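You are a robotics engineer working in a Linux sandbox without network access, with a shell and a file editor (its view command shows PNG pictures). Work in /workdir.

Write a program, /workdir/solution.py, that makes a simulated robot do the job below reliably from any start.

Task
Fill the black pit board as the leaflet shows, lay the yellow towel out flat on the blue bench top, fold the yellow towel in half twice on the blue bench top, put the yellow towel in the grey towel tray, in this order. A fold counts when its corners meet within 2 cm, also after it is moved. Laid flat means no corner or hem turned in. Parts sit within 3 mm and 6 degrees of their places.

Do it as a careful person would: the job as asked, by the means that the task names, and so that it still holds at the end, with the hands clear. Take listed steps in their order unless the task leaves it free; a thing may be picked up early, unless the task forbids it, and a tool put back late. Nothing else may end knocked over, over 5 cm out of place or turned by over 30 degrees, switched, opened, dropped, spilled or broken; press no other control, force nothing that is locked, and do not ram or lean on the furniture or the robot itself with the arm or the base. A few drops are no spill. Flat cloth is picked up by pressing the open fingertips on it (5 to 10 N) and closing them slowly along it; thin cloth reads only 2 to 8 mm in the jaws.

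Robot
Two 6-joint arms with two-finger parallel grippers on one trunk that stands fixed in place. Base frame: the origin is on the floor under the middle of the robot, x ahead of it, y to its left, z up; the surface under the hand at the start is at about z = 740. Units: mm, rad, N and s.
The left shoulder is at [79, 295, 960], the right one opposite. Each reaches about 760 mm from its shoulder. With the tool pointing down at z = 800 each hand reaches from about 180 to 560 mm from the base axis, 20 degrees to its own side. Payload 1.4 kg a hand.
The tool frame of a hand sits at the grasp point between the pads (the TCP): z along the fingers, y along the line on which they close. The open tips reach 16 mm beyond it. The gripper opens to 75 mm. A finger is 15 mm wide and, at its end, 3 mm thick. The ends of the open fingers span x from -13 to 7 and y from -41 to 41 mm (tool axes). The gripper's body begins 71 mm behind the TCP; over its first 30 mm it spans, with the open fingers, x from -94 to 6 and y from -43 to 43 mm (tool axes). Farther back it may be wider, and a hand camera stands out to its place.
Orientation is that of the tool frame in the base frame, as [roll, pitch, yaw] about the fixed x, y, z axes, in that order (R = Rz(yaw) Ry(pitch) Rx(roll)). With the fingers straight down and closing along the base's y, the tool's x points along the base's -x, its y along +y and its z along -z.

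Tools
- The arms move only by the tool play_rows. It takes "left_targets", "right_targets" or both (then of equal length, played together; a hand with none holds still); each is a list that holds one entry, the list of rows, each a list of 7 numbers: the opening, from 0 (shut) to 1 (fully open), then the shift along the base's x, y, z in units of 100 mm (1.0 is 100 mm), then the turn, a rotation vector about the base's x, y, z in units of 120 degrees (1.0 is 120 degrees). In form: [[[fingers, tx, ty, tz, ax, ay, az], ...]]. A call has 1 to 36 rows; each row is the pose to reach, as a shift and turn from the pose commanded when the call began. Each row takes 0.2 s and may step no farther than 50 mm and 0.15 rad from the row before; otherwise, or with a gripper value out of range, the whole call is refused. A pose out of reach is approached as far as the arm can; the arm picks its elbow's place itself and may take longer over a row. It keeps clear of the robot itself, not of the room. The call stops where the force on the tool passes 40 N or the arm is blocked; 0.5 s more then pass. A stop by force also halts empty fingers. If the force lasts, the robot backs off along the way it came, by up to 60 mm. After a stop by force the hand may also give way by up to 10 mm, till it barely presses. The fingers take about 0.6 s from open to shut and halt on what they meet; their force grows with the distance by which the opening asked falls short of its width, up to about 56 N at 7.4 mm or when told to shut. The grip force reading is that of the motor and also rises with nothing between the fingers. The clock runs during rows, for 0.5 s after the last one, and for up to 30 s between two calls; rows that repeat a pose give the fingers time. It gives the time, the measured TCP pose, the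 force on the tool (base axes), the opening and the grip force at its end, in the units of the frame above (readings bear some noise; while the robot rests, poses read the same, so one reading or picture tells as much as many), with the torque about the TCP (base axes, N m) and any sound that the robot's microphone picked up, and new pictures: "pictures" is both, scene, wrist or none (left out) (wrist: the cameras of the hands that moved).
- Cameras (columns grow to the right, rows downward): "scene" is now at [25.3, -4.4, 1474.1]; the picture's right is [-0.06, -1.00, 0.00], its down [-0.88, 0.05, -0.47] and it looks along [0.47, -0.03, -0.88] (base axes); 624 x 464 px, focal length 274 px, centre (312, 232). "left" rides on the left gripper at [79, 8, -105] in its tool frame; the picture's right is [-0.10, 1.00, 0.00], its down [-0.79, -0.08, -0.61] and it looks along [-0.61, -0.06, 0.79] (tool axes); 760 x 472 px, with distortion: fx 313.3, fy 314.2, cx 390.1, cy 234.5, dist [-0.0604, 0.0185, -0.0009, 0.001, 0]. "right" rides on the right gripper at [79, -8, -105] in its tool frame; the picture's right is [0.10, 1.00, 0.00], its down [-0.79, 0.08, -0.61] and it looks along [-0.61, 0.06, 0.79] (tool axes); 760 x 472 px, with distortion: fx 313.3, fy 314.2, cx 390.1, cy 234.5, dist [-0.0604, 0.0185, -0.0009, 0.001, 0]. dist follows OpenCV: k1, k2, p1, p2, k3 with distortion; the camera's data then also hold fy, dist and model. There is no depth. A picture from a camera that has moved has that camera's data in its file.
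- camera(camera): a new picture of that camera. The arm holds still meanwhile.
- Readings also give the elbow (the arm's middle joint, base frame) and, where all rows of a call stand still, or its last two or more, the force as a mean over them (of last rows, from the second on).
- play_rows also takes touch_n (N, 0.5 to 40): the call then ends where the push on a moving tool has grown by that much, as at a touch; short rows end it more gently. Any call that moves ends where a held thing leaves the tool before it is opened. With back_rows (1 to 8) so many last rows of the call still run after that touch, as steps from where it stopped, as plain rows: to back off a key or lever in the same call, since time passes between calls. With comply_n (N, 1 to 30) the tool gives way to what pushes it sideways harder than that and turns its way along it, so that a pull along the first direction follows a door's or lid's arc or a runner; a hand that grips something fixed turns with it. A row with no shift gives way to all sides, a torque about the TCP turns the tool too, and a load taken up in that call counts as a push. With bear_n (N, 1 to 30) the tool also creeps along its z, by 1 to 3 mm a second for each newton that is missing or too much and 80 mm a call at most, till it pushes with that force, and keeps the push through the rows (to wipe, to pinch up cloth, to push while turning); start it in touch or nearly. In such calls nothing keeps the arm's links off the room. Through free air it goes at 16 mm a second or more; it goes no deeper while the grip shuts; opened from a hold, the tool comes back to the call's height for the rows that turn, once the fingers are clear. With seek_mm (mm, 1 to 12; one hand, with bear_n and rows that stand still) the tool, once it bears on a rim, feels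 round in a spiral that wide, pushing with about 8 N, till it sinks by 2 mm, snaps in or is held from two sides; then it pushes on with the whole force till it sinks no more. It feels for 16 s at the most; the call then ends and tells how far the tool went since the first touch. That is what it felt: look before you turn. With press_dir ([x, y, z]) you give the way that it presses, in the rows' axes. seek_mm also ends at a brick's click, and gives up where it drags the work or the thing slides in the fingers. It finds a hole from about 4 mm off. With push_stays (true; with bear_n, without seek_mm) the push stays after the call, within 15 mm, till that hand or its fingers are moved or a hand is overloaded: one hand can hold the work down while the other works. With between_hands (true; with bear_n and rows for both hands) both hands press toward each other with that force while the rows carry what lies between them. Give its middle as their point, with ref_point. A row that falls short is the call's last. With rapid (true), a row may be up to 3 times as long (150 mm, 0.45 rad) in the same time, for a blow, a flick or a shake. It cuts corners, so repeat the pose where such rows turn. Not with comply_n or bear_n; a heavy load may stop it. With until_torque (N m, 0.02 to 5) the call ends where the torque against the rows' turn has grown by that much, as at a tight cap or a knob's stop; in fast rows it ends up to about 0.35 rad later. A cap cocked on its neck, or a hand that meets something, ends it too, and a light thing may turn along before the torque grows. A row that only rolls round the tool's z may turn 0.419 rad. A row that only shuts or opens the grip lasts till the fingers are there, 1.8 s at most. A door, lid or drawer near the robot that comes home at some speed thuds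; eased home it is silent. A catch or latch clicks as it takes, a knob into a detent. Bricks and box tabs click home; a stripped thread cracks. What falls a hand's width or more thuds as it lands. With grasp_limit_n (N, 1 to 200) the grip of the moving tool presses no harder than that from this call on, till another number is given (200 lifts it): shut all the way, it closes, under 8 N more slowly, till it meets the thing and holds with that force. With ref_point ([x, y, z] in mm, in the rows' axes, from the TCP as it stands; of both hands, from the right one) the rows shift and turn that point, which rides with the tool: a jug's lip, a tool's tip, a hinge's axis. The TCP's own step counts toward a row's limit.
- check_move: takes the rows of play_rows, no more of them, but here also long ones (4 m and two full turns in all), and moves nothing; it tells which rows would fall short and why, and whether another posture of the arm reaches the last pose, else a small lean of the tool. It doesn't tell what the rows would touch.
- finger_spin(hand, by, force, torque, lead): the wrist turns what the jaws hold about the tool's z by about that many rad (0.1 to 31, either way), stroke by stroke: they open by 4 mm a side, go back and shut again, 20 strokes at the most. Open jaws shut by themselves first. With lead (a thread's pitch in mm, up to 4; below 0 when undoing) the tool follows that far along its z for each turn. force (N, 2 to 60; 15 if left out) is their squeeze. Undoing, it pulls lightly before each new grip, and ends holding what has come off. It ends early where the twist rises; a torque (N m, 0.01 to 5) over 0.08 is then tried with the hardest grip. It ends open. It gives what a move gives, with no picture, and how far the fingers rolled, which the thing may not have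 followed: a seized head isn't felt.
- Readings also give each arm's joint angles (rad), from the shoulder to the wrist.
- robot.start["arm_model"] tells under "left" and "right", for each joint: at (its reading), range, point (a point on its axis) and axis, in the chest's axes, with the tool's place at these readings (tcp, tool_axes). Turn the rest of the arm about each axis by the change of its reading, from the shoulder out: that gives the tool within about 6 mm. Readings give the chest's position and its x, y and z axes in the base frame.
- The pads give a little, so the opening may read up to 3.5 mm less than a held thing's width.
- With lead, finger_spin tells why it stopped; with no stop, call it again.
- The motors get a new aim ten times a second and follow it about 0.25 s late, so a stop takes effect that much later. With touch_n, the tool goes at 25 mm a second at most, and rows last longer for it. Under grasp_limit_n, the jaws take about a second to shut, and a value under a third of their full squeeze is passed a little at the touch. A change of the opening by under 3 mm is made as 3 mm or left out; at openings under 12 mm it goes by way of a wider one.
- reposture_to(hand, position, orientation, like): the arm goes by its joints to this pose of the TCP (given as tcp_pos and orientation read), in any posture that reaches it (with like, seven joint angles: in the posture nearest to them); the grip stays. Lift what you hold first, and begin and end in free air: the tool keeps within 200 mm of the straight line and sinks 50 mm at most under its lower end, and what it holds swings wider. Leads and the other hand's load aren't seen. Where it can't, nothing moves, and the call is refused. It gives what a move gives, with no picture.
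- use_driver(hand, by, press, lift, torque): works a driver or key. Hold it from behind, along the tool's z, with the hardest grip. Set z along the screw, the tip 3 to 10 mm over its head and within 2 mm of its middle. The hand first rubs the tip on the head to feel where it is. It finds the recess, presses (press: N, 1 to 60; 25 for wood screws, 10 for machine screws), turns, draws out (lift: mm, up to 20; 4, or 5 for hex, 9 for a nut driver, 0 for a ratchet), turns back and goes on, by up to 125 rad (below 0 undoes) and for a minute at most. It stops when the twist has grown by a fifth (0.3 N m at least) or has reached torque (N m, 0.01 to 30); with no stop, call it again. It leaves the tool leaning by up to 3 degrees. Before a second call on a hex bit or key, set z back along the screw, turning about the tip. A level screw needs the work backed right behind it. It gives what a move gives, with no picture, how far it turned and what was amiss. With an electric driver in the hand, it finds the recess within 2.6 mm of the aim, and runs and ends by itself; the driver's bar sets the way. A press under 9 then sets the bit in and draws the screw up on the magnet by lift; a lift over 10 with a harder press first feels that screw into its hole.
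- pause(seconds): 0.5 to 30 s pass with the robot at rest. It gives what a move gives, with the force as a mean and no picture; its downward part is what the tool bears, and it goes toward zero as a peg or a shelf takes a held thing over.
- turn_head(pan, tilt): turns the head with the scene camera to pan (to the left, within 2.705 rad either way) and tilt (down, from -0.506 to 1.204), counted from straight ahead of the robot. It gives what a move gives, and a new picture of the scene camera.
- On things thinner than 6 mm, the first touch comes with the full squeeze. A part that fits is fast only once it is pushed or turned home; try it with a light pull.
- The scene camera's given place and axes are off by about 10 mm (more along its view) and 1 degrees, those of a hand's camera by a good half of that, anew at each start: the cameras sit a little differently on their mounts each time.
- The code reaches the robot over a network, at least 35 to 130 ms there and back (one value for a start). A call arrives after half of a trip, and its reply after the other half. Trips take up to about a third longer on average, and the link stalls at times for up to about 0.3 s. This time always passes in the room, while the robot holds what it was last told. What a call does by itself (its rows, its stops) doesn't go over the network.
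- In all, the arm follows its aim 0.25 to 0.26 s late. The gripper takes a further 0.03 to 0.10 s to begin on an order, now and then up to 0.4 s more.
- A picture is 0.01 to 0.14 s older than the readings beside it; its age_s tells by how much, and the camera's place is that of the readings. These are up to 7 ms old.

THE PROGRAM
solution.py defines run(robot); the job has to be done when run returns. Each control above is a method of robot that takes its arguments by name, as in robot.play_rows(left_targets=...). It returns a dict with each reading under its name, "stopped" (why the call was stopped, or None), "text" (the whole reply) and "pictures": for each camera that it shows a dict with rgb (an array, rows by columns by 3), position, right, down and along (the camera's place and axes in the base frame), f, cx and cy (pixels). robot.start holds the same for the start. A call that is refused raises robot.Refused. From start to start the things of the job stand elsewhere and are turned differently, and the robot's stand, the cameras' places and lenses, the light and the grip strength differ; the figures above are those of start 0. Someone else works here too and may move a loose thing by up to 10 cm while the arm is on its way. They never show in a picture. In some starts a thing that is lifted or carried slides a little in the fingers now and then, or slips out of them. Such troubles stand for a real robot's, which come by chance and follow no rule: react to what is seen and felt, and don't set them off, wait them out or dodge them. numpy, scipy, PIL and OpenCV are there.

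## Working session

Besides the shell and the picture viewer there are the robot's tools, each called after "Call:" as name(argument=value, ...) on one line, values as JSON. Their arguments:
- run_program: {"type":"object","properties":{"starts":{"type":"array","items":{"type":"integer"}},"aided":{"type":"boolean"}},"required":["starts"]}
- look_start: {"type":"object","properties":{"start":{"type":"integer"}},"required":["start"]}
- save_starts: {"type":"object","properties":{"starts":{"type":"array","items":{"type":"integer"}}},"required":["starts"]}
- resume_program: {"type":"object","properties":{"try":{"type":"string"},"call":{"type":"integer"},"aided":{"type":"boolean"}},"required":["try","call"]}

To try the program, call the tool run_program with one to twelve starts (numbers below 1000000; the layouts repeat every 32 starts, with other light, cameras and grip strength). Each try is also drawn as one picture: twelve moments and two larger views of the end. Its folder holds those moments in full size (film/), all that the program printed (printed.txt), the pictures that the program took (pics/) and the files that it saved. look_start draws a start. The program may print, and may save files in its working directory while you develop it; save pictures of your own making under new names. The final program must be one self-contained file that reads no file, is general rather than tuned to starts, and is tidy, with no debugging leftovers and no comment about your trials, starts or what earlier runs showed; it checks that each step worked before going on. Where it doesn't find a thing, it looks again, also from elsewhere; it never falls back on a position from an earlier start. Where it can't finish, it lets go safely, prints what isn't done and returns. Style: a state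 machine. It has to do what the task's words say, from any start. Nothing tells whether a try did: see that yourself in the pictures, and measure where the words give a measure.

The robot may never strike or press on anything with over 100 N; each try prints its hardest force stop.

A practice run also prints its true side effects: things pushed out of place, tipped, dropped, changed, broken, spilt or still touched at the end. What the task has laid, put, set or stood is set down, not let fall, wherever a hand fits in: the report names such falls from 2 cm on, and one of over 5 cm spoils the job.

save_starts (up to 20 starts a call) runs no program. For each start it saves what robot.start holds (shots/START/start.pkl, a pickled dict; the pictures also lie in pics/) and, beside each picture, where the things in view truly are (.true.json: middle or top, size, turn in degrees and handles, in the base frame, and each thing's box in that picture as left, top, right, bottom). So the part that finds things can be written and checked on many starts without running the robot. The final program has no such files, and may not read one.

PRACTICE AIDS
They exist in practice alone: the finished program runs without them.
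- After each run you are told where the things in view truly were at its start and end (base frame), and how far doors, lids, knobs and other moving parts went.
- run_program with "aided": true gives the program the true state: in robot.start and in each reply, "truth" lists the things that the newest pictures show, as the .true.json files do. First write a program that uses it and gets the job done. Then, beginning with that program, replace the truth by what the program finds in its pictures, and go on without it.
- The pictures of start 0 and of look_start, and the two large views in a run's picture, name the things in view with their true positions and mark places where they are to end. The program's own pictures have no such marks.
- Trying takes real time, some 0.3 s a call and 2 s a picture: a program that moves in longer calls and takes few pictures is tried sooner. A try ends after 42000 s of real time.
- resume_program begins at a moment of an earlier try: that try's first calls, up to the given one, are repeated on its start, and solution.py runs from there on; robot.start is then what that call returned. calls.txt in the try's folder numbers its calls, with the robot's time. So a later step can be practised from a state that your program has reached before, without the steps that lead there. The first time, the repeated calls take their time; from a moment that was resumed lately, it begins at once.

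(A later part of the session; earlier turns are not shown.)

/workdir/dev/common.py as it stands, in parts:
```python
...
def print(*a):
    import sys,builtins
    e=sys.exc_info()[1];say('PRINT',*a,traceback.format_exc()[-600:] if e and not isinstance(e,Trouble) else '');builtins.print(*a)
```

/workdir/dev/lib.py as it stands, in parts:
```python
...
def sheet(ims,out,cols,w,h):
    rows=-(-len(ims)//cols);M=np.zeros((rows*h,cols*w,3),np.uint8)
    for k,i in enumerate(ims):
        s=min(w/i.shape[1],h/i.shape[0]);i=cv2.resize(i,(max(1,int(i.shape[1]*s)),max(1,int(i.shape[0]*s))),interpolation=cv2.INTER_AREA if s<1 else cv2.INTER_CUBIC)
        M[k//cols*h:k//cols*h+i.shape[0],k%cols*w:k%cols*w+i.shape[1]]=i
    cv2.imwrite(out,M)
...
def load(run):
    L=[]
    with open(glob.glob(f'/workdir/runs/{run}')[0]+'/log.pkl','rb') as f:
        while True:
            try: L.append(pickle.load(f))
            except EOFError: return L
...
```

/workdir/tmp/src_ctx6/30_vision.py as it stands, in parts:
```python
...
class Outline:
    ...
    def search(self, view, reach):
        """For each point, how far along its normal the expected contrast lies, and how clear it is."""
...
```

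```bash
cd /workdir; cat dev/towel_story.py dev/corner_stats.py dev/heads.py dev/lib.py | cut -c1-260; python dev/towel_story.py 036 | cut -c1-700
```

```text
"""towel_story.py RUN... : one line per run of the towel steps"""
import re,sys,glob
for f in sorted(g for a in sys.argv[1:] for g in glob.glob(f'/workdir/runs/{a}*/log.txt')):
    out=[]
    for l in open(f):
        l=re.sub(r'np\.float64\(([^)]*)\)',r'\1',l);n=l.split('#')[1].split()[0] if '#' in l else ''
        m=re.search(r'>(\w+) area ([\d.]+).*flaw (\d+)',l)
        if m: out.append('#%s[%s f%s]%s'%(n,m[2][:4].lstrip('0'),m[3],{'lay_out':'','fold':'F1','fold_again':'F2','stow':'ST','put_tray_back':'OK'}[m[1]]))
        m=re.search(r'(GAP \d+ flat \d+)',l)
        if m and '>' in l: out.append(m[1].replace(' flat ','/').replace('GAP ','g'))
        if ' letgo ' in l: out.append(','.join(h+w for h,w in re.findall(r"\('([lr])', array\(\[[^\]]*\]\), ([\d.]+)\)",l)))
        if 'slide_tray' in l: out.append('TRAY')
        if 'draw_near' in l: out.append('dn')
        if 'Setback' in l and out: out.append('!'+l.split('Setback: ')[1].split()[1])
    print(f.split('/')[3][-3:],' '.join(out))
"""corner pinches: the true corner relative to the fingertips before the press and after the shut"""
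exec(open('/workdir/dev/lib.py').read())
def tw(r):
    t=[x for x in r.get('truth',[]) if x['name']=='yellow towel'];return t and np.array(t[0]['own_corners'])
rows=[]
for run in sorted(os.path.basename(g) for a in sys.argv[1:] for g in glob.glob(f'/workdir/runs/{a}*')):
    L=load(run);txt=open(f'/workdir/runs/{run}/log.txt').read()
    import re
    b=re.search(r'calib left.*\[ *([-\d.]+) +([-\d.]+) +740',txt);tb=[t for c,k,r,s in L[:30] for t in r.get('truth',[]) if 'board' in t['name']][0]['centre']
    fr=np.array([float(b[1])-tb[0],float(b[2])-tb[1],0])
    for n,(c,k,r,st) in enumerate(L):
        if k.get('bear_n')==5 and not L[n-1][1].get('bear_n'):
            e=n
            while L[e+1][1].get('bear_n'): e+=1
            for h in SIDE:
                if h+'_targets' in k and 28<k[h+'_targets'][0][0][0]*75<39:
                    T0,T1,T2=(L[j][3][h]['T'] for j in (n-1,n,e));C=tw(L[n-1][2])+fr;C2=tw(L[e][2])+fr
                    a=unit(np.cross(T0[:3,1],UP));s=np.cross(UP,a);edge=lambda T:apply(T,[6,0,16.2]);i=norm(C-edge(T0),axis=1).argmin()
                    inw=unit((unit(C[(i+1)%4]-C[i])+unit(C[i-1]-C[i]))*[1,1,0]);rel=lambda T,c:((edge(T)-c)@a,(edge(T)-c)@s)
                    rows.append((L[e+1][3][h]['width'],'%s#%d %s c%d z%d hd%4d rel%4d ln%2d  tip-c a%3.0f s%3.0f | z %2.0f>%2.0f skid %2.0f,%2.0f | end a%3.0f s%3.0f cz%2.0f %s w%.1f'%(run[-3:],n+1,h[0],i,C[i,2]-740,math.degrees(bearing(a)),math.degrees(wrap(b
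for w,t in sorted(rows,key=lambda r:r[0]>1.5): print(re.sub(' +',' ',t))
"""heads.py cols size run:n,n,n ... : top views round the towel from head pictures, with the true corners"""
exec(open('/workdir/dev/lib.py').read())
ims=[];cols,Z=int(sys.argv[1]),int(sys.argv[2])
for a in sys.argv[3:]:
    run,ns=a.split(':');run=os.path.basename(glob.glob('/workdir/runs/%s*%s'%tuple(run.split('_')))[0]);L=load(run)
    for n in map(int,ns.split(',')):
        r=L[n-1][2];p=r['pictures']['scene'];v=View(p,given(p));P=Patch.seen(v,[150,-700],[900,700]);m=P.middle
        pl=Plan(v,m-215,m+215,BENCH+4,430/Z);im=np.ascontiguousarray(pl.of(p['rgb'].astype(np.float32)).astype(np.uint8)[::-1,::-1,::-1])
        t=[x for x in r.get('truth',[]) if x['name']=='yellow towel']
        if t:
            b=t[0]['box'] if 'box' in t[0] else None;c=np.array(t[0]['own_corners']);sh=min(((dx,dy) for dx in range(-24,25,4) for dy in range(-24,25,4)),key=lambda d:sum(min(8,abs(P.depth(q[:2]+d))) for q in c)+.1*norm(d))
            for i,q in enumerate(c):
                u=(Z-1-(q[:2]+sh-pl.low)/pl.cell)[::-1].astype(int);cv2.circle(im,tuple(map(int,u)),2,(0,0,255),-1);cv2.putText(im,'%d'%i,(int(u[0])+3+5*i,int(u[1])),0,.4,(255,255,255),1)
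        cv2.putText(im,'%s #%d (%d,%d)'%(run[-3:],n,*m[:2]),(2,Z-5),0,.45,(255,255,255),1);ims.append(im)
sheet(ims,'/workdir/tmp/a.png',cols,Z,Z)
import glob, pickle, json, time, os, sys
for _f in sorted(glob.glob('/workdir/src/[0-9]*.py')):
    exec(compile(open(_f).read(), _f, 'exec'))
np.set_printoptions(precision=2, suppress=True, linewidth=170)
def given(pic): return pose(pic['position'], Rotation.from_matrix(np.array([pic['right'],pic['down'],pic['along']]).T).as_matrix())
def read_pose(d,h): return pose(d[h+'_tcp_pos'],Rotation.from_euler('xyz',d[h+'_orientation']).as_matrix())
def draw(view, fits, scale=2, crop=True):
    im=cv2.resize(view.rgb[...,::-1].astype(np.uint8),None,fx=scale,fy=scale,interpolation=cv2.INTER_CUBIC); allp=[]
    for f in fits:
        for v,o,uv,cl in f.edges:
            if v is not view: continue
            pr=v.project(apply(f.T,o.points)); ok=(abs(((pr-uv)*o.normal).sum(1))<1.2)&(cl>0); allp.append(pr)
            for p,k in zip(pr,ok): cv2.circle(im,tuple(np.round(((p+.5)*scale-.5)*4).astype(int).tolist()),4,(0,255,0) if k else (255,0,255),-1,cv2.LINE_AA,2)
    if crop and allp and len(np.vstack(allp)):
        a=np.vstack(allp);lo=np.maximum((a.min(0)-15)*scale,0).astype(int);hi=((a.max(0)+15)*scale).astype(int);im=im[lo[1]:hi[1],lo[0]:hi[0]]
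    return im[::-1,::-1].copy() if view.size[0]==760 else im
def sheet(ims,out,cols,w,h):
    rows=-(-len(ims)//cols);M=np.zeros((rows*h,cols*w,3),np.uint8)
    for k,i in enumerate(ims):
        s=min(w/i.shape[1],h/i.shape[0]);i=cv2.resize(i,(max(1,int(i.shape[1]*s)),max(1,int(i.shape[0]*s))),interpolation=cv2.INTER_AREA if s<1 else cv2.INTER_CUBIC)
        M[k//cols*h:k//cols*h+i.shape[0],k%cols*w:k%cols*w+i.shape[1]]=i
    cv2.imwrite(out,M)
def hull_dist(view,solid_pts,T,uv_flat):
    l=apply(inv(view.T)@T,solid_pts);f=l[:,:2]/l[:,2:]*view.focal[0]
    r=cv2.convexHull(f.astype(np.float32),returnPoints=False).ravel();a=f[r];n=unit(np.roll(a,-1,0)-a)[:,::-1]*[1,-1]
    return (uv_flat@n.T-(a*n).sum(1)).max(1)
def flat_of(view,uv):
    l=view.rays(uv)@view.T[:3,:3];return l[:,:2]/l[:,2:]*view.focal[0]
def finger_solids(w): return [Solid(p.points+[0,s*w/2,0],BLACK) for s in (1,-1) for p in FINGERS[s]]+PALM
def mount_of(h,pics):
    """camera pose in the tool frame from pictures of equal opening"""
    V=[View(p,CAMERA_MOUNT[h]) for p,w in pics];S=finger_solids(pics[0][1])
    G=[pose(-CAMERA_MOUNT[h][:3,2]*d) for d in range(-30,36,5)]
    T0=max((slide(v,S,G,50,behind=ANY_BACKDROP)[0] for v in V[:3]),key=lambda a:a[0])[1]
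    f=Fit(V,S,pose(T0[:3,3]),[8,8,10,.3,.3,.3],prior=np.eye(4),reaches=(12,8,5,3,2),behind=ANY_BACKDROP)
    return inv(f.T)@CAMERA_MOUNT[h],f
def load(run):
    L=[]
    with open(glob.glob(f'/workdir/runs/{run}')[0]+'/log.pkl','rb') as f:
        while True:
            try: L.append(pickle.load(f))
            except EOFError: return L
def track(run,h,lo,hi):
    """integrated command vs reading"""
    L=load(run);s=int(run.split('start')[1])%32;C=None
    for n,(c,k,r,st) in enumerate(L,1):
        if h+'_tcp_pos' not in r: continue
        rd=read_pose(r,h)
        if C is None: C=read_pose(pickle.load(open(f'/workdir/shots/{s}/start.pkl','rb')),h)
        rows=k.get(h+'_targets',[[]])[0];step=np.zeros(3)
        if rows: w=np.array(rows[-1]);step=w[1:4]*100;C=pose(C[:3,3]+step,rotm(w[4:]*rad(120))@C[:3,:3])
        if r.get('stopped'): C=rd
        if lo<=n<=hi: print(n,c[:4],len(rows),'t%.1f'%r['time'],'step',step.round(1),'read',rd[:3,3].round(1),'lag',(rd[:3,3]-C[:3,3]).round(1),'F',r[h+'_ft_force'],'w',r[h+'_gripper_width'],'STOP' if r.get('stopped') else '')
320 #319[.38 f17] r2.5 TRAY #329[.38 f16] l2.5,r3.4 #344[.95 f9] l0.0,r3.4 !pinch #358[.96 f7]F1 l4.2,r3.6 #373[.51 f12]F2 r5.3 #388[.26 f8]ST g25/17 r11.8 #403[.30 f11] g18/15 r2.8 TRAY #415[.29 f11] g17/15
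321 #283[.36 f28] l0.0 dn !pinch #295[.37 f19] l0.0 dn !pinch #307[.39 f25] dn !towel l0.0 #321[.45 f26] l0.0 dn !pinch #333[.47 f27] r0.0 dn !pinch #345[.47 f27] r0.0 dn !pinch #357[.47 f28]
323 #356[.43 f32] l3.8 dn #370[.44 f31] r2.9 dn #382[.48 f38] l3.2 dn #394[.34 f35] l4.6 dn #408[.38 f24] l2.9 dn #422[.39 f25] l4.1 dn #434[.44 f30]
324 #311[.31 f28] l2.5,r2.9 #326[.96 f7]F1 l3.8,r4.0 #341[.50 f16] l3.8,r4.4 #356[.54 f11] l0.0,r6.1 !pinch #370[.54 f10] l3.6,r4.2 #385[.51 f22] l4.2,r4.0 #400[.50 f18] l2.7,r4.0 #415[.49 f16]
325 #317[.36 f26] r3.4 dn #329[.59 f44] r0.0 dn !pinch #341[.59 f42] r0.0 dn !pinch #353[.60 f40] l3.9 dn #365[.65 f35] l2.9,r3.4 #380[.92 f11] l3.4,r3.6 #395[.96 f8]F1 l3.9,r4.2 #410[.51 f10]F2 r7.0 #425[.25 f7]ST g20/18 r8.6 #440[.27 f7]OK g18/14
328 #296[.34 f38] r3.0 dn #308[.51 f41] l2.7,r3.0 #323[.75 f22] l0.0,r3.4 !pinch #337[.80 f24] l0.0,r4.9 !pinch #351[.82 f19] l0.0,r5.1 !pinch #365[.86 f20] l0.0,r4.9 !pinch #379[.87 f21]
329 #276[.49 f45] r3.3 dn #288[.62 f32] l4.0,r3.8 #303[.96 f30] l0.0,r4.1 !pinch #317[.96 f29] l0.0,r4.0 !pinch #331[.95 f26] l1.4,r4.0 !pinch #345[.95 f21] l0.0,r5.1 !pinch #359[.94 f18]
337 r5.0 #365[.37 f48] r2.5 TRAY #375[.37 f49] l4.2,r0.0 !pinch #389[.42 f43] l4.0,r0.0 !pinch #405[.47 f45] l3.8,r3.1 #422[.88 f36] l3.6,r3.6 #437[.99 f7]F1 l3.6,r3.6 #452[.54 f10] l3.1,r3.4 #467[.50 f18]
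340 #401[.34 f30] l3.4 dn #413[.54 f24] l2.9,r2.4 #428[.83 f9] l2.9,r4.0 #443[.79 f8] l3.8,r6.9 #458[.76 f9] l3.5,r4.3 #473[.74 f9] l6.2,r4.0 #488[.71 f9]
342 #419[.40 f25] r2.5 TRAY #429[.40 f25] l3.4 dn #441[.54 f37] l2.3,r3.4 #456[.96 f8]F1 l3.4,r3.8 #471[.51 f11]F2 l5.8 #486[.27 f10]ST g24/22 r9.7 #501[.24 f13] g23/20 r2.5 TRAY #513[.24 f13] g23/21
347 
350 #301[.34 f38] l3.0,r0.0 !pinch #315[.47 f29] l0.0,r0.0 !pinch #331[.47 f30] l3.8,r2.4 #346[.98 f6]F1 l3.5,r4.3 #361[.52 f16] l2.7,r2.2 #376[.98 f6]F1 l3.8,r3.8 #391[.51 f10]F2 l4.3 #406[.27 f8]ST g26/26 r12.7 #421[.29 f12]OK g28/28
```

```bash
cd /workdir; cat dev/pics.py; python - <<'P'
exec(open('/workdir/dev/lib.py').read())
L=load('036_start340')
ims=[]
for n,(c,k,r,st) in enumerate(L,1):
    if c=='camera' and n>428 and n<460 and k['camera']!='scene':
        ims.append(r['pictures'][k['camera']]['rgb'][::-1,::-1,::-1].copy());print(n,k)
sheet(ims,'/workdir/tmp/a.png',2,760,472)
t=[x for x in L[427][2]['truth'] if 'yellow' in x['name']][0];print(t)
P
```

```text
"""pics.py cols run:call ... : the pictures of those (1-based) log entries; run:a-b for a range"""
exec(open('/workdir/dev/lib.py').read())
ims=[];cols=int(sys.argv[1]);C={}
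for a in sys.argv[2:]:
    run,n=a.split(':');L=C.setdefault(run,None) or load(run);C[run]=L;lo,hi=(n.split('-')*2)[:2] if '-' in n else (n,n)
    for k in range(int(lo),int(hi)+1):
        for name,p in L[k-1][2].get('pictures',{}).items():
            im=p['rgb'][...,::-1];im=(im if name=='scene' else im[::-1,::-1]).copy();cv2.putText(im,f'{run[-3:]} #{k} {name}',(4,22),0,.8,(0,255,255),2);ims.append(im)
W=1600//cols;sheet(ims,'/workdir/tmp/a.png',cols,W,int(W*.62));print(len(ims))
431 {'camera': 'left'}
432 {'camera': 'right'}
446 {'camera': 'left'}
447 {'camera': 'right'}
{'name': 'yellow towel', 'centre': [457.0, 31.0, 745.0], 'corners': [[342.0, -101.0, 750.0], [573.0, -133.0, 745.0], [609.0, 161.0, 743.0], [346.0, 190.0, 751.0]], 'top_z': 764.0, 'own_corners': [[609.0, 161.0, 743.0], [357.0, 194.0, 743.0], [382.0, -99.0, 746.0], [573.0, -133.0, 745.0]], 'lies_open': 0.85}
```

View /workdir/tmp/a.png

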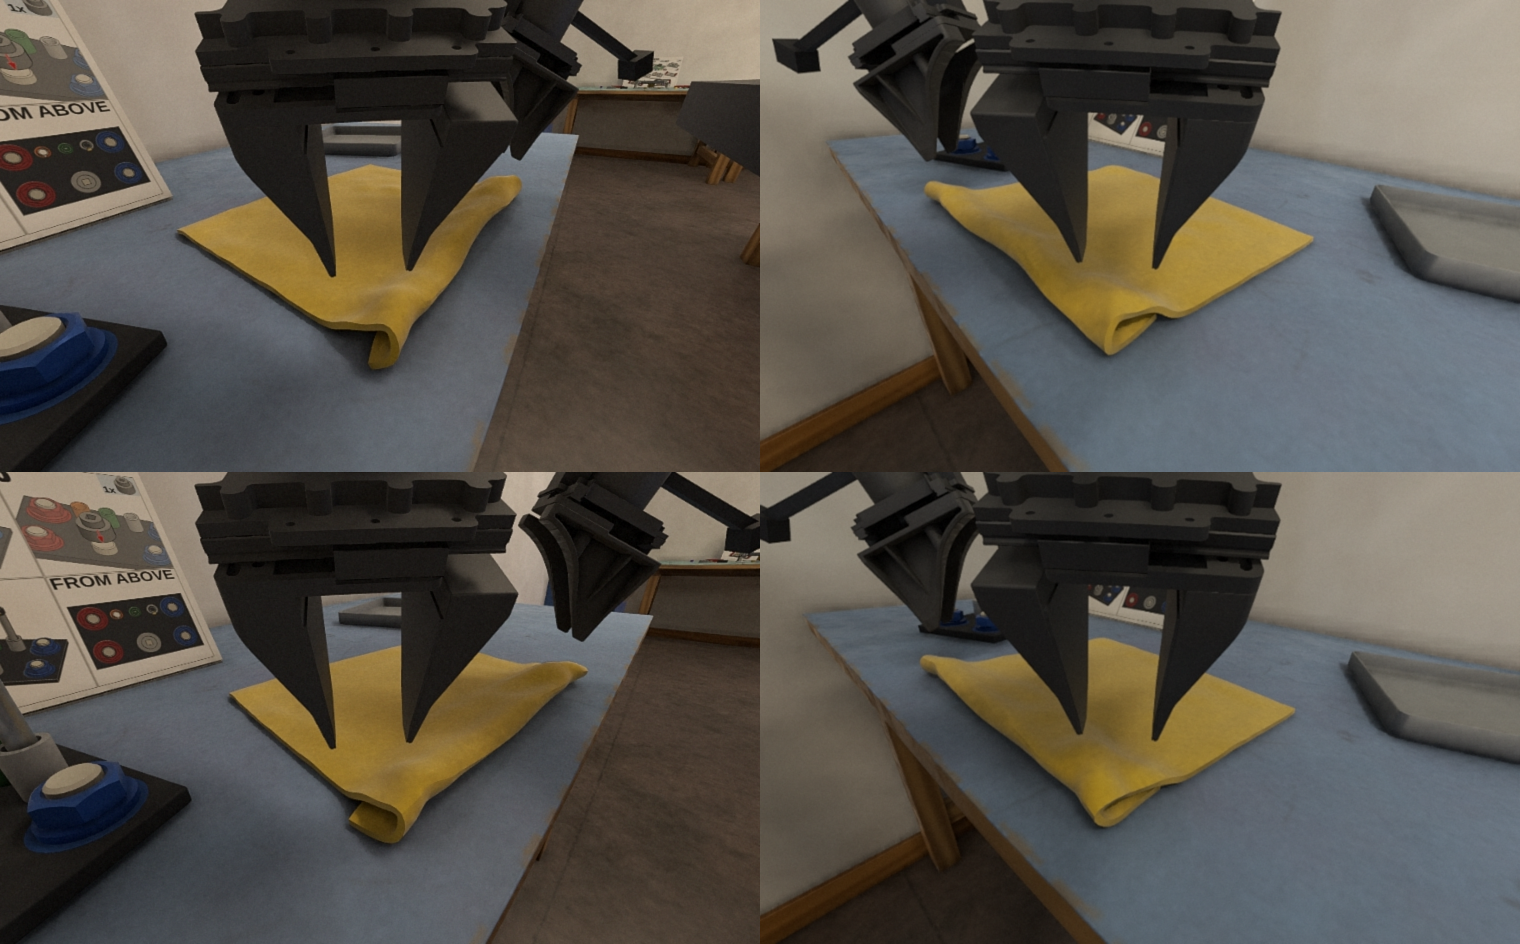

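```bash
cd /workdir; sed -e 's/np.float64(\([^)]*\))/\1/g; s/array(//g' runs/036_start340/log.txt | awk '{n=substr($3,2)+0; if (n>=413 && n<=443) print}' | cut -c1-330; python dev/heads.py 5 300 036_340:401,413,428 036_328:308,323 036_329:288,303 036_337:405,422 036_325:365,380 036_320:329,344 036_324:311,326
```

```text
2182 571.1 #413 >lay_out area 0.543 sides [325 249 199 190] flaw 24 q01 [[339,120],[509,-157]] | open 0.55 [[542,71,3],[348,113,4],[530,-120,7],[681,19,5]]
2187 571.1 #413 make_room ([475.,  40.]), 0.0, [0., 0.]))
2246 585.2 #416 displacement ('l', [ 2.5, -5. ]), 0.04)
2248 585.2 #417 displacement ('r', [-2.5,  7.5]), 0.04)
2360 592.6 #422 pinch ([('l', [370, 102]), '-30/25/0', '-62/42/0', 3.0, [ 0., -3., 25.])), ('r', [ 513, -125]), '73/25/0', '41/42/0', 2.6, [-5.,  1., 15.]))], '[[542, 72, 3], [353, 114, 12], [529, -117, 7], [679, 7, 5]]')
2453 597.8 #423 carry ([('l', [688, 165, 304]), [-6.,  2., -2.]), 2.9), ('r', [687, -84, 303]), [1., 1., 2.]), 2.4)], '[[663, 150, 56], [672, 179, 275], [692, -94, 255], [722, -128, 111]]')
2564 604.0 #424 carry ([('l', [349, 164,  18]), [4., 3., 3.]), 2.9), ('r', [351, -85,  18]), [ 3., -1.,  4.]), 2.4)], '[[609, 161, 3], [352, 194, 3], [382, -99, 6], [572, -134, 5]]')
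2564 604.0 #424 letgo [('l', [354, 167,  21]), 2.9), ('r', [354, -86,  22]), 2.4)] [[609, 161, 3], [352, 194, 3], [382, -99, 6], [572, -134, 5]]
2634 611.2 #428 >lay_out area 0.834 sides [285 236 299 266] flaw 9 q01 [[351,187],[347,-98]] | open 0.85 [[609,161,3],[357,194,3],[382,-99,6],[573,-133,5]]
2640 611.2 #428 make_room ([475.,  40.]), 0.0, [0., 0.]))
2710 624.8 #431 displacement ('l', [-2.5, -2.5]), 0.03)
2712 624.8 #432 displacement ('r', [2.5, 2.5]), 0.02)
2832 631.7 #437 pinch ([('l', [364, 177]), '-52/25/0', '-51/42/0', 3.0, [-2., -3., 29.])), ('r', [359, -87]), '39/25/0', '40/42/0', 4.2, [ 0.,  5., 25.]))], '[[599, 163, 3], [367, 195, 3], [370, -99, 4], [561, -131, 5]]')
2917 637.0 #438 carry ([('l', [688, 165, 304]), [-5., -1., -2.]), 2.9), ('r', [687, -84, 303]), [-4., -3., -2.]), 4.0)], '[[705, 148, 74], [688, 180, 269], [695, -100, 253], [687, -131, 136]]')
3015 642.8 #439 carry ([('l', [350, 164,  18]), [5., 3., 2.]), 2.9), ('r', [351, -85,  18]), [ 4., -1.,  3.]), 4.0)], '[[597, 157, 3], [378, 191, 3], [376, -106, 8], [553, -137, 5]]')
3015 642.8 #439 letgo [('l', [356, 168,  21]), 2.9), ('r', [355, -86,  22]), 4.0)] [[597, 157, 3], [378, 191, 3], [376, -106, 8], [553, -137, 5]]
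3079 650.2 #443 >lay_out area 0.794 sides [286 225 298 252] flaw 8 q01 [[354,185],[338,-101]] | open 0.81 [[598,156,3],[378,191,3],[380,-105,3],[553,-137,5]]
3085 650.2 #443 make_room ([475.,  40.]), 0.0, [0., 0.]))
```

View /workdir/tmp/a.png

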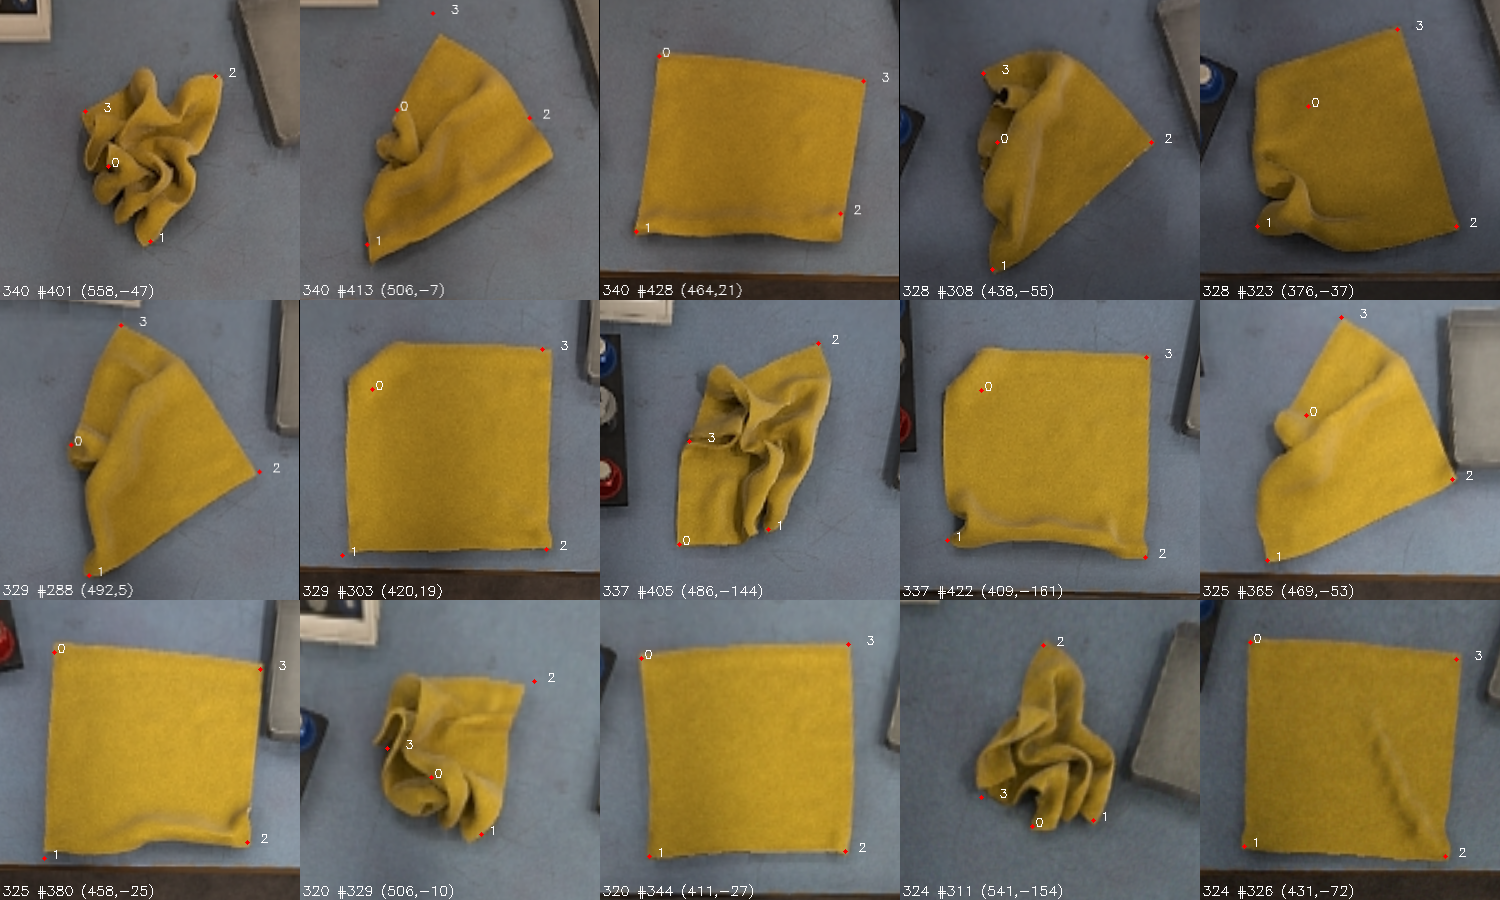

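```bash
cd /workdir; python - <<'P'
import re,glob
for f in sorted(glob.glob('runs/036*/log.txt')):
    t=[re.sub(r'\s+',' ',re.sub(r'np.float64\(([^)]*)\)',r'\1',l).replace('array(','')) for l in open(f)]
    for i,l in enumerate(t[:-4]):
        if ' pinch ([' in l and l.count("('")>=2 and 'carry' in t[i+1] and 'carry' in t[i+2]:
            st=re.findall(r"'(-?\d+/-?\d+/-?\d+)'",l);h=re.findall(r"\[ ?(-?\d+), +(-?\d+), +(\d+)\]",t[i+1].replace('[ ','['))
            res=next((re.search(r'area ([\d.]+)',x)[1] for x in t[i+3:] if ' area ' in x),'')
            print(f[14:17],l.split()[2],' '.join(st),'| hang',' '.join(','.join(x) for x in h),'|',res)
P
```

```text
320 #338 -14/25/0 -88/42/0 77/35/0 -33/0/-15 | hang 605,83,302 610,-168,304 665,95,61 612,100,290 604,-163,294 649,-183,57 | 0.951
324 #320 -25/42/0 -107/42/15 27/42/0 -55/15/0 | hang 633,74,302 636,-182,303 601,99,39 625,77,285 641,-197,293 638,-188,39 | 0.960
324 #350 34/25/0 52/15/0 -33/25/0 -39/15/-15 | hang 639,80,304 639,-179,304 702,86,181 640,91,180 661,-199,194 668,-196,168 | 0.544
324 #379 -40/0/0 -65/42/0 45/0/0 56/25/0 | hang 639,76,304 639,-174,303 651,79,164 644,109,188 631,-183,163 673,-204,229 | 0.517
324 #394 -45/25/0 -65/42/0 37/0/0 52/35/15 | hang 639,76,304 639,-174,303 671,62,177 665,110,189 629,-173,131 644,-175,250 | 0.506
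324 #409 -38/15/0 -62/42/0 57/25/0 58/25/0 | hang 639,76,304 639,-174,303 684,72,204 623,97,164 629,-193,167 653,-166,276 | 0.491
325 #374 -41/25/0 -54/42/0 -68/42/0 -57/25/15 | hang 676,84,303 676,-173,302 694,97,40 660,91,283 680,-178,300 677,-193,48 | 0.925
325 #389 -52/25/0 -54/42/0 46/25/0 44/35/0 | hang 678,85,304 679,-167,304 658,73,42 659,96,290 665,-175,279 664,-211,94 | 0.967
328 #317 -32/-15/0 -73/35/0 87/25/0 70/25/0 | hang 606,73,302 609,-174,303 601,21,128 611,69,288 595,-188,296 629,-93,54 | 0.756
329 #297 -54/25/0 -76/42/0 74/25/0 52/35/15 | hang 637,145,304 639,-106,304 581,120,87 625,152,285 624,-111,294 659,-114,80 | 0.960
337 #416 -11/35/0 -87/42/0 -22/25/0 -74/25/0 | hang 605,-35,303 606,-293,302 545,-60,65 616,-30,295 616,-300,306 628,-274,33 | 0.880
337 #431 -77/25/0 -74/42/0 81/25/0 84/25/0 | hang 607,-35,304 607,-282,301 603,11,71 602,-29,292 610,-294,287 598,-277,38 | 0.992
337 #461 -44/25/0 -72/35/0 45/25/0 66/35/15 | hang 609,-34,304 610,-286,303 593,-27,304 605,-35,298 617,-283,299 534,-186,78 | 0.502
340 #422 -30/25/0 -62/42/0 73/25/0 41/42/0 | hang 688,165,304 687,-84,303 663,150,56 672,179,275 692,-94,255 722,-128,111 | 0.834
340 #437 -52/25/0 -51/42/0 39/25/0 40/42/0 | hang 688,165,304 687,-84,303 705,148,74 688,180,269 695,-100,253 687,-131,136 | 0.794
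340 #452 -42/25/0 -38/35/0 36/25/0 40/42/0 | hang 689,167,304 687,-84,303 697,187,120 696,177,288 705,-94,285 683,-95,124 | 0.764
340 #467 -43/25/0 -41/35/0 40/25/0 42/42/0 | hang 689,167,304 687,-84,303 685,174,109 669,178,250 692,-97,276 698,-115,143 | 0.740
340 #482 -46/25/0 -45/35/0 39/25/0 40/42/0 | hang 688,165,304 687,-84,303 686,171,122 689,154,270 697,-99,285 700,-119,155 | 0.713
342 #450 -11/15/0 -73/42/0 86/35/0 72/35/0 | hang 645,65,303 605,-181,303 711,57,52 639,72,294 594,-188,303 617,-216,69 | 0.960
350 #340 -10/42/0 56/35/15 3/35/0 69/42/0 | hang 638,251,304 637,-5,304 695,-15,72 630,-9,288 647,264,289 621,228,21 | 0.984
350 #370 -40/25/0 -54/35/-15 62/25/0 72/42/0 | hang 639,244,303 638,-5,304 644,-19,35 623,-3,284 636,254,287 654,274,33 | 0.985
```

```bash
cd /workdir; for s in 320 324 325 337 342 350; do echo == $s; sed -e 's/np.float64(\([^)]*\))/\1/g; s/array(//g; s/  */ /g' runs/036_start$s/log.txt | grep -A30 -E '>fold ' | grep -E '>|pinch \(|displacement' | cut -d' ' -f4- | sed -e 's/, /,/g' | cut -c1-215 | head -11; done 2>&1 | grep -v '>lay_out.*0\.[0-4]' | cut -c1-215 | head -70
```

```text
== 320
>fold area 0.965 sides [285 289 295 295] flaw 7 q01 [[234,99],[243,-186]] | open 0.99 [[532,108,7],[237,102,3],[245,-186,4],[535,-188,5]]
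displacement ('l',[-0.,-5.]),0.01)
displacement ('r',[-2.5,-0. ]),0.01)
pinch ([('l',[373,73]),'-89/15/0','-89/15/0',4.2,[-1.,1.,24.])),('r',[ 374,-157]),'90/15/0','90/15/0',3.6,[ 1.,2.,23.]))],'[[508,109,7],[250,100,4],[272,-194,4],[510,-185,5]]')
>fold_again area 0.517 sides [300 148 297 157] flaw 12 q01 [[299,99],[328,-200]] | open 0.50 pairs [328,102,3]+[-17,-8,6] [338,-193,3]+[2,-8,6]
displacement ('r',[-2.5,-0. ]),0.01)
pinch ([('r',[384,89]),'5/35/-9','5/35/55',8.7,[ 0.,-1.,7.]))],'pairs [344,103,4]+[-24,-6,19] [334,-182,3]+[2,-8,6]')
>stow area 0.263 sides [161 156 147 145] flaw 8 q01 [[315,-41],[328,-201]] | open 0.27 at [332,-182,3] rel [[1,-8,5],[0,-14,13],[10,0,23]] GAP 25 flat 17
displacement ('r',[-2.5,10. ]),0.01)
pinch ([('r',[ 341,-137]),'95/15/-15','76/15/-38',12.0,[-1.,-0.,19.]))],'at [344,-169,25] rel [[-4,-11,12],[-1,-21,36],[20,-9,44]] GAP 49 flat 24')
== 324
>fold area 0.960 sides [280 288 296 297] flaw 7 q01 [[276,90],[260,-189]] | open 0.97 [[568,85,3],[276,94,6],[261,-195,3],[544,-210,5]]
displacement ('l',[-2.5,-0. ]),0.02)
displacement ('r',[-2.5,-0. ]),0.01)
pinch ([('l',[413,58]),'-91/15/0','-91/15/0',3.8,[-3.,-0.,22.])),('r',[ 393,-169]),'86/15/0','86/15/0',4.0,[-1.,-0.,25.]))],'[[541,85,3],[301,96,6],[277,-196,3],[515,-209,5]]')
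>lay_out area 0.505 sides [308 148 296 147] flaw 16 q01 [[363,104],[332,-202]] | open 0.51 pairs [366,105,5]+[-3,-16,8] [334,-190,3]+[15,-15,6]
displacement ('l',[ 2.5,-0. ]),0.02)
displacement ('r',[-0.,-5.]),0.03)
pinch ([('l',[499,72]),'34/25/0','52/15/0',4.2,[-2.,-3.,16.])),('r',[ 470,-191]),'-33/25/0','-39/15/-15',4.6,[-1.,3.,22.]))],'pairs [382,103,5]+[-14,-12,5] [341,-190,3]+[19,-16,5]')
>lay_out area 0.544 sides [292 150 295 177] flaw 11 q01 [[277,96],[280,-196]] | open 0.56 [[447,96,3],[385,96,3],[391,-199,4],[424,-198,4]]
displacement ('l',[ 2.5,-5. ]),0.01)
displacement ('r',[ 2.5,-0. ]),0.01)
== 325
>fold area 0.967 sides [283 291 299 293] flaw 8 q01 [[321,99],[309,-183]] | open 0.98 [[610,93,3],[318,104,6],[307,-183,3],[594,-204,5]]
displacement ('l',[-2.5,-2.5]),0.02)
displacement ('r',[2.5,2.5]),0.01)
pinch ([('l',[457,66]),'-92/15/0','-92/15/0',3.9,[-2.,1.,15.])),('r',[ 443,-164]),'85/15/0','85/15/0',4.4,[-2.,-0.,21.]))],'[[589,89,3],[331,104,7],[324,-191,3],[569,-203,5]]')
>fold_again area 0.517 sides [299 147 301 156] flaw 10 q01 [[358,103],[348,-196]] | open 0.51 pairs [375,106,5]+[-17,-9,1] [350,-189,3]+[12,-10,5]
displacement ('r',[-5. ,2.5]),0.01)
pinch ([('r',[440,85]),'-3/35/-9','-3/35/55',7.0,[ 1.,-3.,5.]))],'pairs [394,106,5]+[-28,-8,15] [348,-176,3]+[11,-11,5]')
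>stow area 0.258 sides [156 153 147 147] flaw 7 q01 [[360,-35],[339,-189]] | open 0.27 at [341,-177,3] rel [[11,-11,5],[-7,-8,12],[5,-4,18]] GAP 20 flat 18
displacement ('r',[-0. ,7.5]),0.01)
pinch ([('r',[ 362,-129]),'82/15/-20','86/15/-38',8.6,[-14.,1.,26.]))],'at [341,-177,35] rel [[7,-13,0],[-6,-7,18],[4,-3,23]] GAP 25 flat 15')
>put_tray_back area 0.275 sides [149 165 153 156] flaw 7 q01 [[522,-257],[507,-405]] | open 0.27 at [507,-385,7] rel [[9,-10,5],[-5,-9,10],[-2,-4,17]] GAP 18 flat 14
== 337
>fold area 0.992 sides [293 294 297 297] flaw 7 q01 [[233,-5],[247,-297]] | open 1.00 [[534,15,3],[238,-7,7],[257,-299,3],[547,-278,5]]
displacement ('l',[-2.5,-7.5]),0.02)
displacement ('r',[-0. ,2.5]),0.01)
pinch ([('l',[370,-25]),'-86/15/0','-86/15/15',3.6,[ 1.,-0.,22.])),('r',[ 383,-259]),'94/15/0','94/15/0',3.6,[ 0.,1.,27.]))],'[[521,14,3],[260,-2,8],[278,-297,4],[533,-281,5]]')
>lay_out area 0.543 sides [298 154 300 165] flaw 10 q01 [[335,6],[355,-292]] | open 0.53 pairs [348,6,11]+[20,0,3] [366,-289,3]+[20,-1,6]
displacement ('l',[ 2.5,-7.5]),0.01)
displacement ('r',[-0.,5.]),0.01)
pinch ([('l',[358,-10]),'-44/25/0','-72/35/0',3.4,[ 2.,-3.,22.])),('r',[ 374,-274]),'45/25/0','66/35/15',3.8,[-1.,1.,27.]))],'pairs [361,-3,21]+[-8,7,12] [357,-279,3]+[16,1,20]')
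== 342
>fold area 0.960 sides [285 287 295 293] flaw 8 q01 [[293,142],[256,-140]] | open 0.97 [[588,107,3],[299,146,5],[260,-141,4],[542,-187,4]]
displacement ('l',[ 2.5,-7.5]),0.02)
displacement ('r',[-2.5,-0. ]),0.01)
pinch ([('l',[422,95]),'-98/15/0','-98/15/0',3.4,[-1.,0.,20.])),('r',[ 393,-133]),'81/15/0','81/15/0',3.8,[-2.,-0.,22.]))],'[[570,105,3],[313,143,5],[281,-151,6],[518,-186,4]]')
>fold_again area 0.510 sides [296 144 296 158] flaw 11 q01 [[319,140],[300,-155]] | open 0.50 pairs [330,133,5]+[21,6,6] [312,-158,3]+[-3,3,8]
displacement ('l',[-5.,-5.]),0.01)
pinch ([('l',[ 377,-151]),'-5/35/9','-5/35/-55',6.7,[-1.,1.,12.]))],'pairs [326,126,5]+[21,6,6] [329,-157,10]+[-10,3,12]')
>stow area 0.274 sides [163 160 144 155] flaw 10 q01 [[315,135],[306,-28]] | open 0.27 at [320,122,5] rel [[21,7,3],[5,10,10],[4,-2,17]] GAP 24 flat 22
displacement ('r',[-0.,5.]),0.0)
pinch ([('r',[331,83]),'87/15/-15','83/15/-38',10.3,[-1.,-1.,14.]))],'at [341,104,20] rel [[5,17,4],[-8,16,6],[-5,16,37]] GAP 41 flat 18')
== 350
>fold area 0.984 sides [293 288 298 297] flaw 6 q01 [[248,270],[248,-22]] | open 1.00 [[534,-35,6],[236,-22,4],[247,273,5],[541,262,3]]
displacement ('l',[-2.5,-2.5]),0.02)
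displacement ('r',[-5. ,-2.5]),0.02)
pinch ([('l',[383,236]),'-92/15/0','-92/15/0',3.5,[ 0.,-0.,26.])),('r',[383,2]),'88/15/0','88/15/0',4.3,[-1.,-2.,16.]))],'[[513,-34,6],[253,-23,4],[270,274,4],[522,261,3]]')
>lay_out area 0.525 sides [307 151 299 154] flaw 16 q01 [[318,271],[326,-36]] | open 0.50 pairs [321,258,5]+[24,17,6] [334,-38,3]+[-10,16,7]
displacement ('l',[ 2.5,-5. ]),0.03)
displacement ('r',[-0. ,-2.5]),0.01)
pinch ([('l',[337,243]),'-40/25/0','-54/35/-15',2.7,[-1.,-2.,29.])),('r',[346,-21]),'62/25/0','72/42/0',2.7,[ 0.,7.,24.]))],'pairs [318,255,6]+[12,-3,11] [342,-35,3]+[-9,21,15]')
>fold area 0.985 sides [287 293 297 298] flaw 6 q01 [[304,278],[286,-8]] | open 0.99 [[574,-36,5],[283,-10,3],[304,280,3],[598,262,3]]
displacement ('l',[-0. ,-2.5]),0.01)
displacement ('r',[-2.5,-2.5]),0.01)
```

```bash
cd /workdir; python - <<'P'
exec(open('/workdir/dev/lib.py').read())
ims=[]
for run,lo,hi in (('036_start320',380,388),('036_start325',417,425),('036_start342',478,486)):
    L=load(run)
    for n,(c,k,r,st) in enumerate(L,1):
        if c=='camera' and lo<n<hi and k['camera']!='scene':
            ims.append(r['pictures'][k['camera']]['rgb'][::-1,::-1,::-1][110:440,170:590].copy());print(n,k)
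sheet(ims,'/workdir/tmp/a.png',3,520,410)
P
cat src/60_moving.py | sed -n 1,110p
```

```text
384 {'camera': 'right'}
421 {'camera': 'right'}
482 {'camera': 'left'}
# ---------------------------------------------------------------- getting about without touching

SIGHT_LINE = unit([-0.33, 0.0, 0.94])


def strain(arm, T):
    """How awkward a pose is for the arm; infinite where it cannot be held."""
    leeway, elbow = arm.leeway(T), arm.angles_at(T)[2]
    return math.inf if leeway < 0.04 or elbow < 0.6 else max(0, 0.3 - leeway) * 5 + max(0, 1.1 - elbow) * 4


def crowding(clearance, least=3.0):
    return math.inf if clearance < least else max(0, 12 - clearance) / 4


def least_costly(choices, surcharge):
    """The best of some (cost, ...) choices, or None; the surcharge is only reckoned for those that can win."""
    best = (math.inf,)
    for choice in sorted(choices, key=lambda choice: choice[0]):
        if choice[0] >= best[0]:
            break
        best = min(best, (choice[0] + surcharge(choice), *choice[1:]), key=lambda choice: choice[0])
    return best if best[0] < math.inf else None


def shortest_way(hand, poses, is_clear):
    """The poses along the shortest clear route from the first pose to the second, by way of the others."""
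    angles = [angles_for(hand, T) * JOINT_WEIGHTS for T in poses]
    lengths, legs = cdist(angles, angles) + 0.05, {}
    while True:
        before = shortest_path(lengths, indices=0, return_predecessors=True)[1]
        if before[1] < 0:
            return None
        route = [1]
        while route[0] != 0:
            route.insert(0, before[route[0]])
        for leg in zip(route, route[1:]):
            if leg not in legs:
                legs[leg] = sweep(hand, poses[leg[0]], poses[leg[1]])
                if not all(is_clear(T) for T in legs[leg]):
                    lengths[leg] = 0
                    break
        else:
            return [T for leg in zip(route, route[1:]) for T in legs[leg]]


def aside(hand):
    """Where an arm waits while the other works."""
    return tool([330, 290 if hand == "left" else -380, 1040], 0, rad(30))


class Mover:
    """Chooses poses and ways for the arms that keep clear of the scene and of each other."""

    def __init__(self, rig, scene):
        self.rig, self.scene, self.arms = rig, scene, rig.arms

    def other(self, arm):
        return self.arms[OTHER[arm.hand]]

    def room(self, arm, *but, other=True):
        """A function that gives the arm's clearance at a pose; with low, the fingers may be down at the bench."""
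        things = self.scene.obstacles(arm.held, self.other(arm).held, *but)
        mate = self.other(arm).balls(self.other(arm).T) if other else None

        def clearance(T, width=None, low=False, loaded=True):
            balls = arm.balls(T, width, loaded)
            heights = (balls[:, 2] - balls[:, 3])[balls[:, 3] > (15 if low else -1)] - BENCH
            most = min(75.0, heights.min())
            if T[0, 3] < 350:
                most = gap(arm.balls(arm.reading_at(T), width, False), [(PLATFORM, pose())], most)
            return gap(balls, things, min(most, gap_between(balls, mate)) if other else most)

        return clearance

    def way(self, arm, goal, margin, but=()):
        """The shortest clear way through a few raised poses; a tight start or end is left as fast as can be."""
        clearance, start = self.room(arm, *but), arm.true(arm.aim)
        ends = [(T, clearance(T)) for T in (start, goal)]
        vias = [shifted(T, [-0.2 * rise, 0, rise]) for T in (start, goal) for rise in (30, 70, 130, 210)]
        vias += [shifted(start, UP * 50), start @ pose([0, 0, -50])]
        halfway = sweep(arm.hand, start, goal, 2)[0]
        vias += [shifted(halfway, [dx, 0, rise]) for dx in (-70, 0, 70) for rise in (40, 110, 200)]
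        vias += [aside(arm.hand), tool([380, 180 * SIDE[arm.hand], 1000], 0, rad(20))]
        poses = [start, goal] + [T for T in vias if arm.leeway(T) > 0.02]
        for grace in (0, 50):

            def is_clear(T):
                gone = [max(0, norm(offset(E, T) * [1, 1, 1, 100, 100, 100]) - grace) for E, _ in ends]
                return clearance(T) > min(margin, *(left - 1 - grace / 20 + d / 5 for (_, left), d in zip(ends, gone)))

            way = shortest_way(arm.hand, poses, is_clear)
            if way:
                return way
        raise Trouble("there is no clear way for the arm")

    def travel(self, arm, goal, margin=25, but=(), rest=1, alone=True):
        """Go to a pose by a clear way; when the arm works alone, the other makes room for it."""
        other = self.other(arm)
        if alone and not other.held and gap_between(arm.balls(goal), other.balls(other.T)) < 60:
            self.step_aside(other)
        if self.rig.play({arm: self.way(arm, goal, margin, but)}, 0.75 if arm.held else 1.0, rest, trust=0.5):
            raise Trouble("the arm was stopped on its way")

    def step_aside(self, arm):
        if norm(arm.T[:3, 3] - aside(arm.hand)[:3, 3]) > 40:
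            if self.rig.play({arm: self.way(arm, aside(arm.hand), 25)}, trust=0.5):
                raise Trouble("the arm was stopped on its way")

    def park(self):
```

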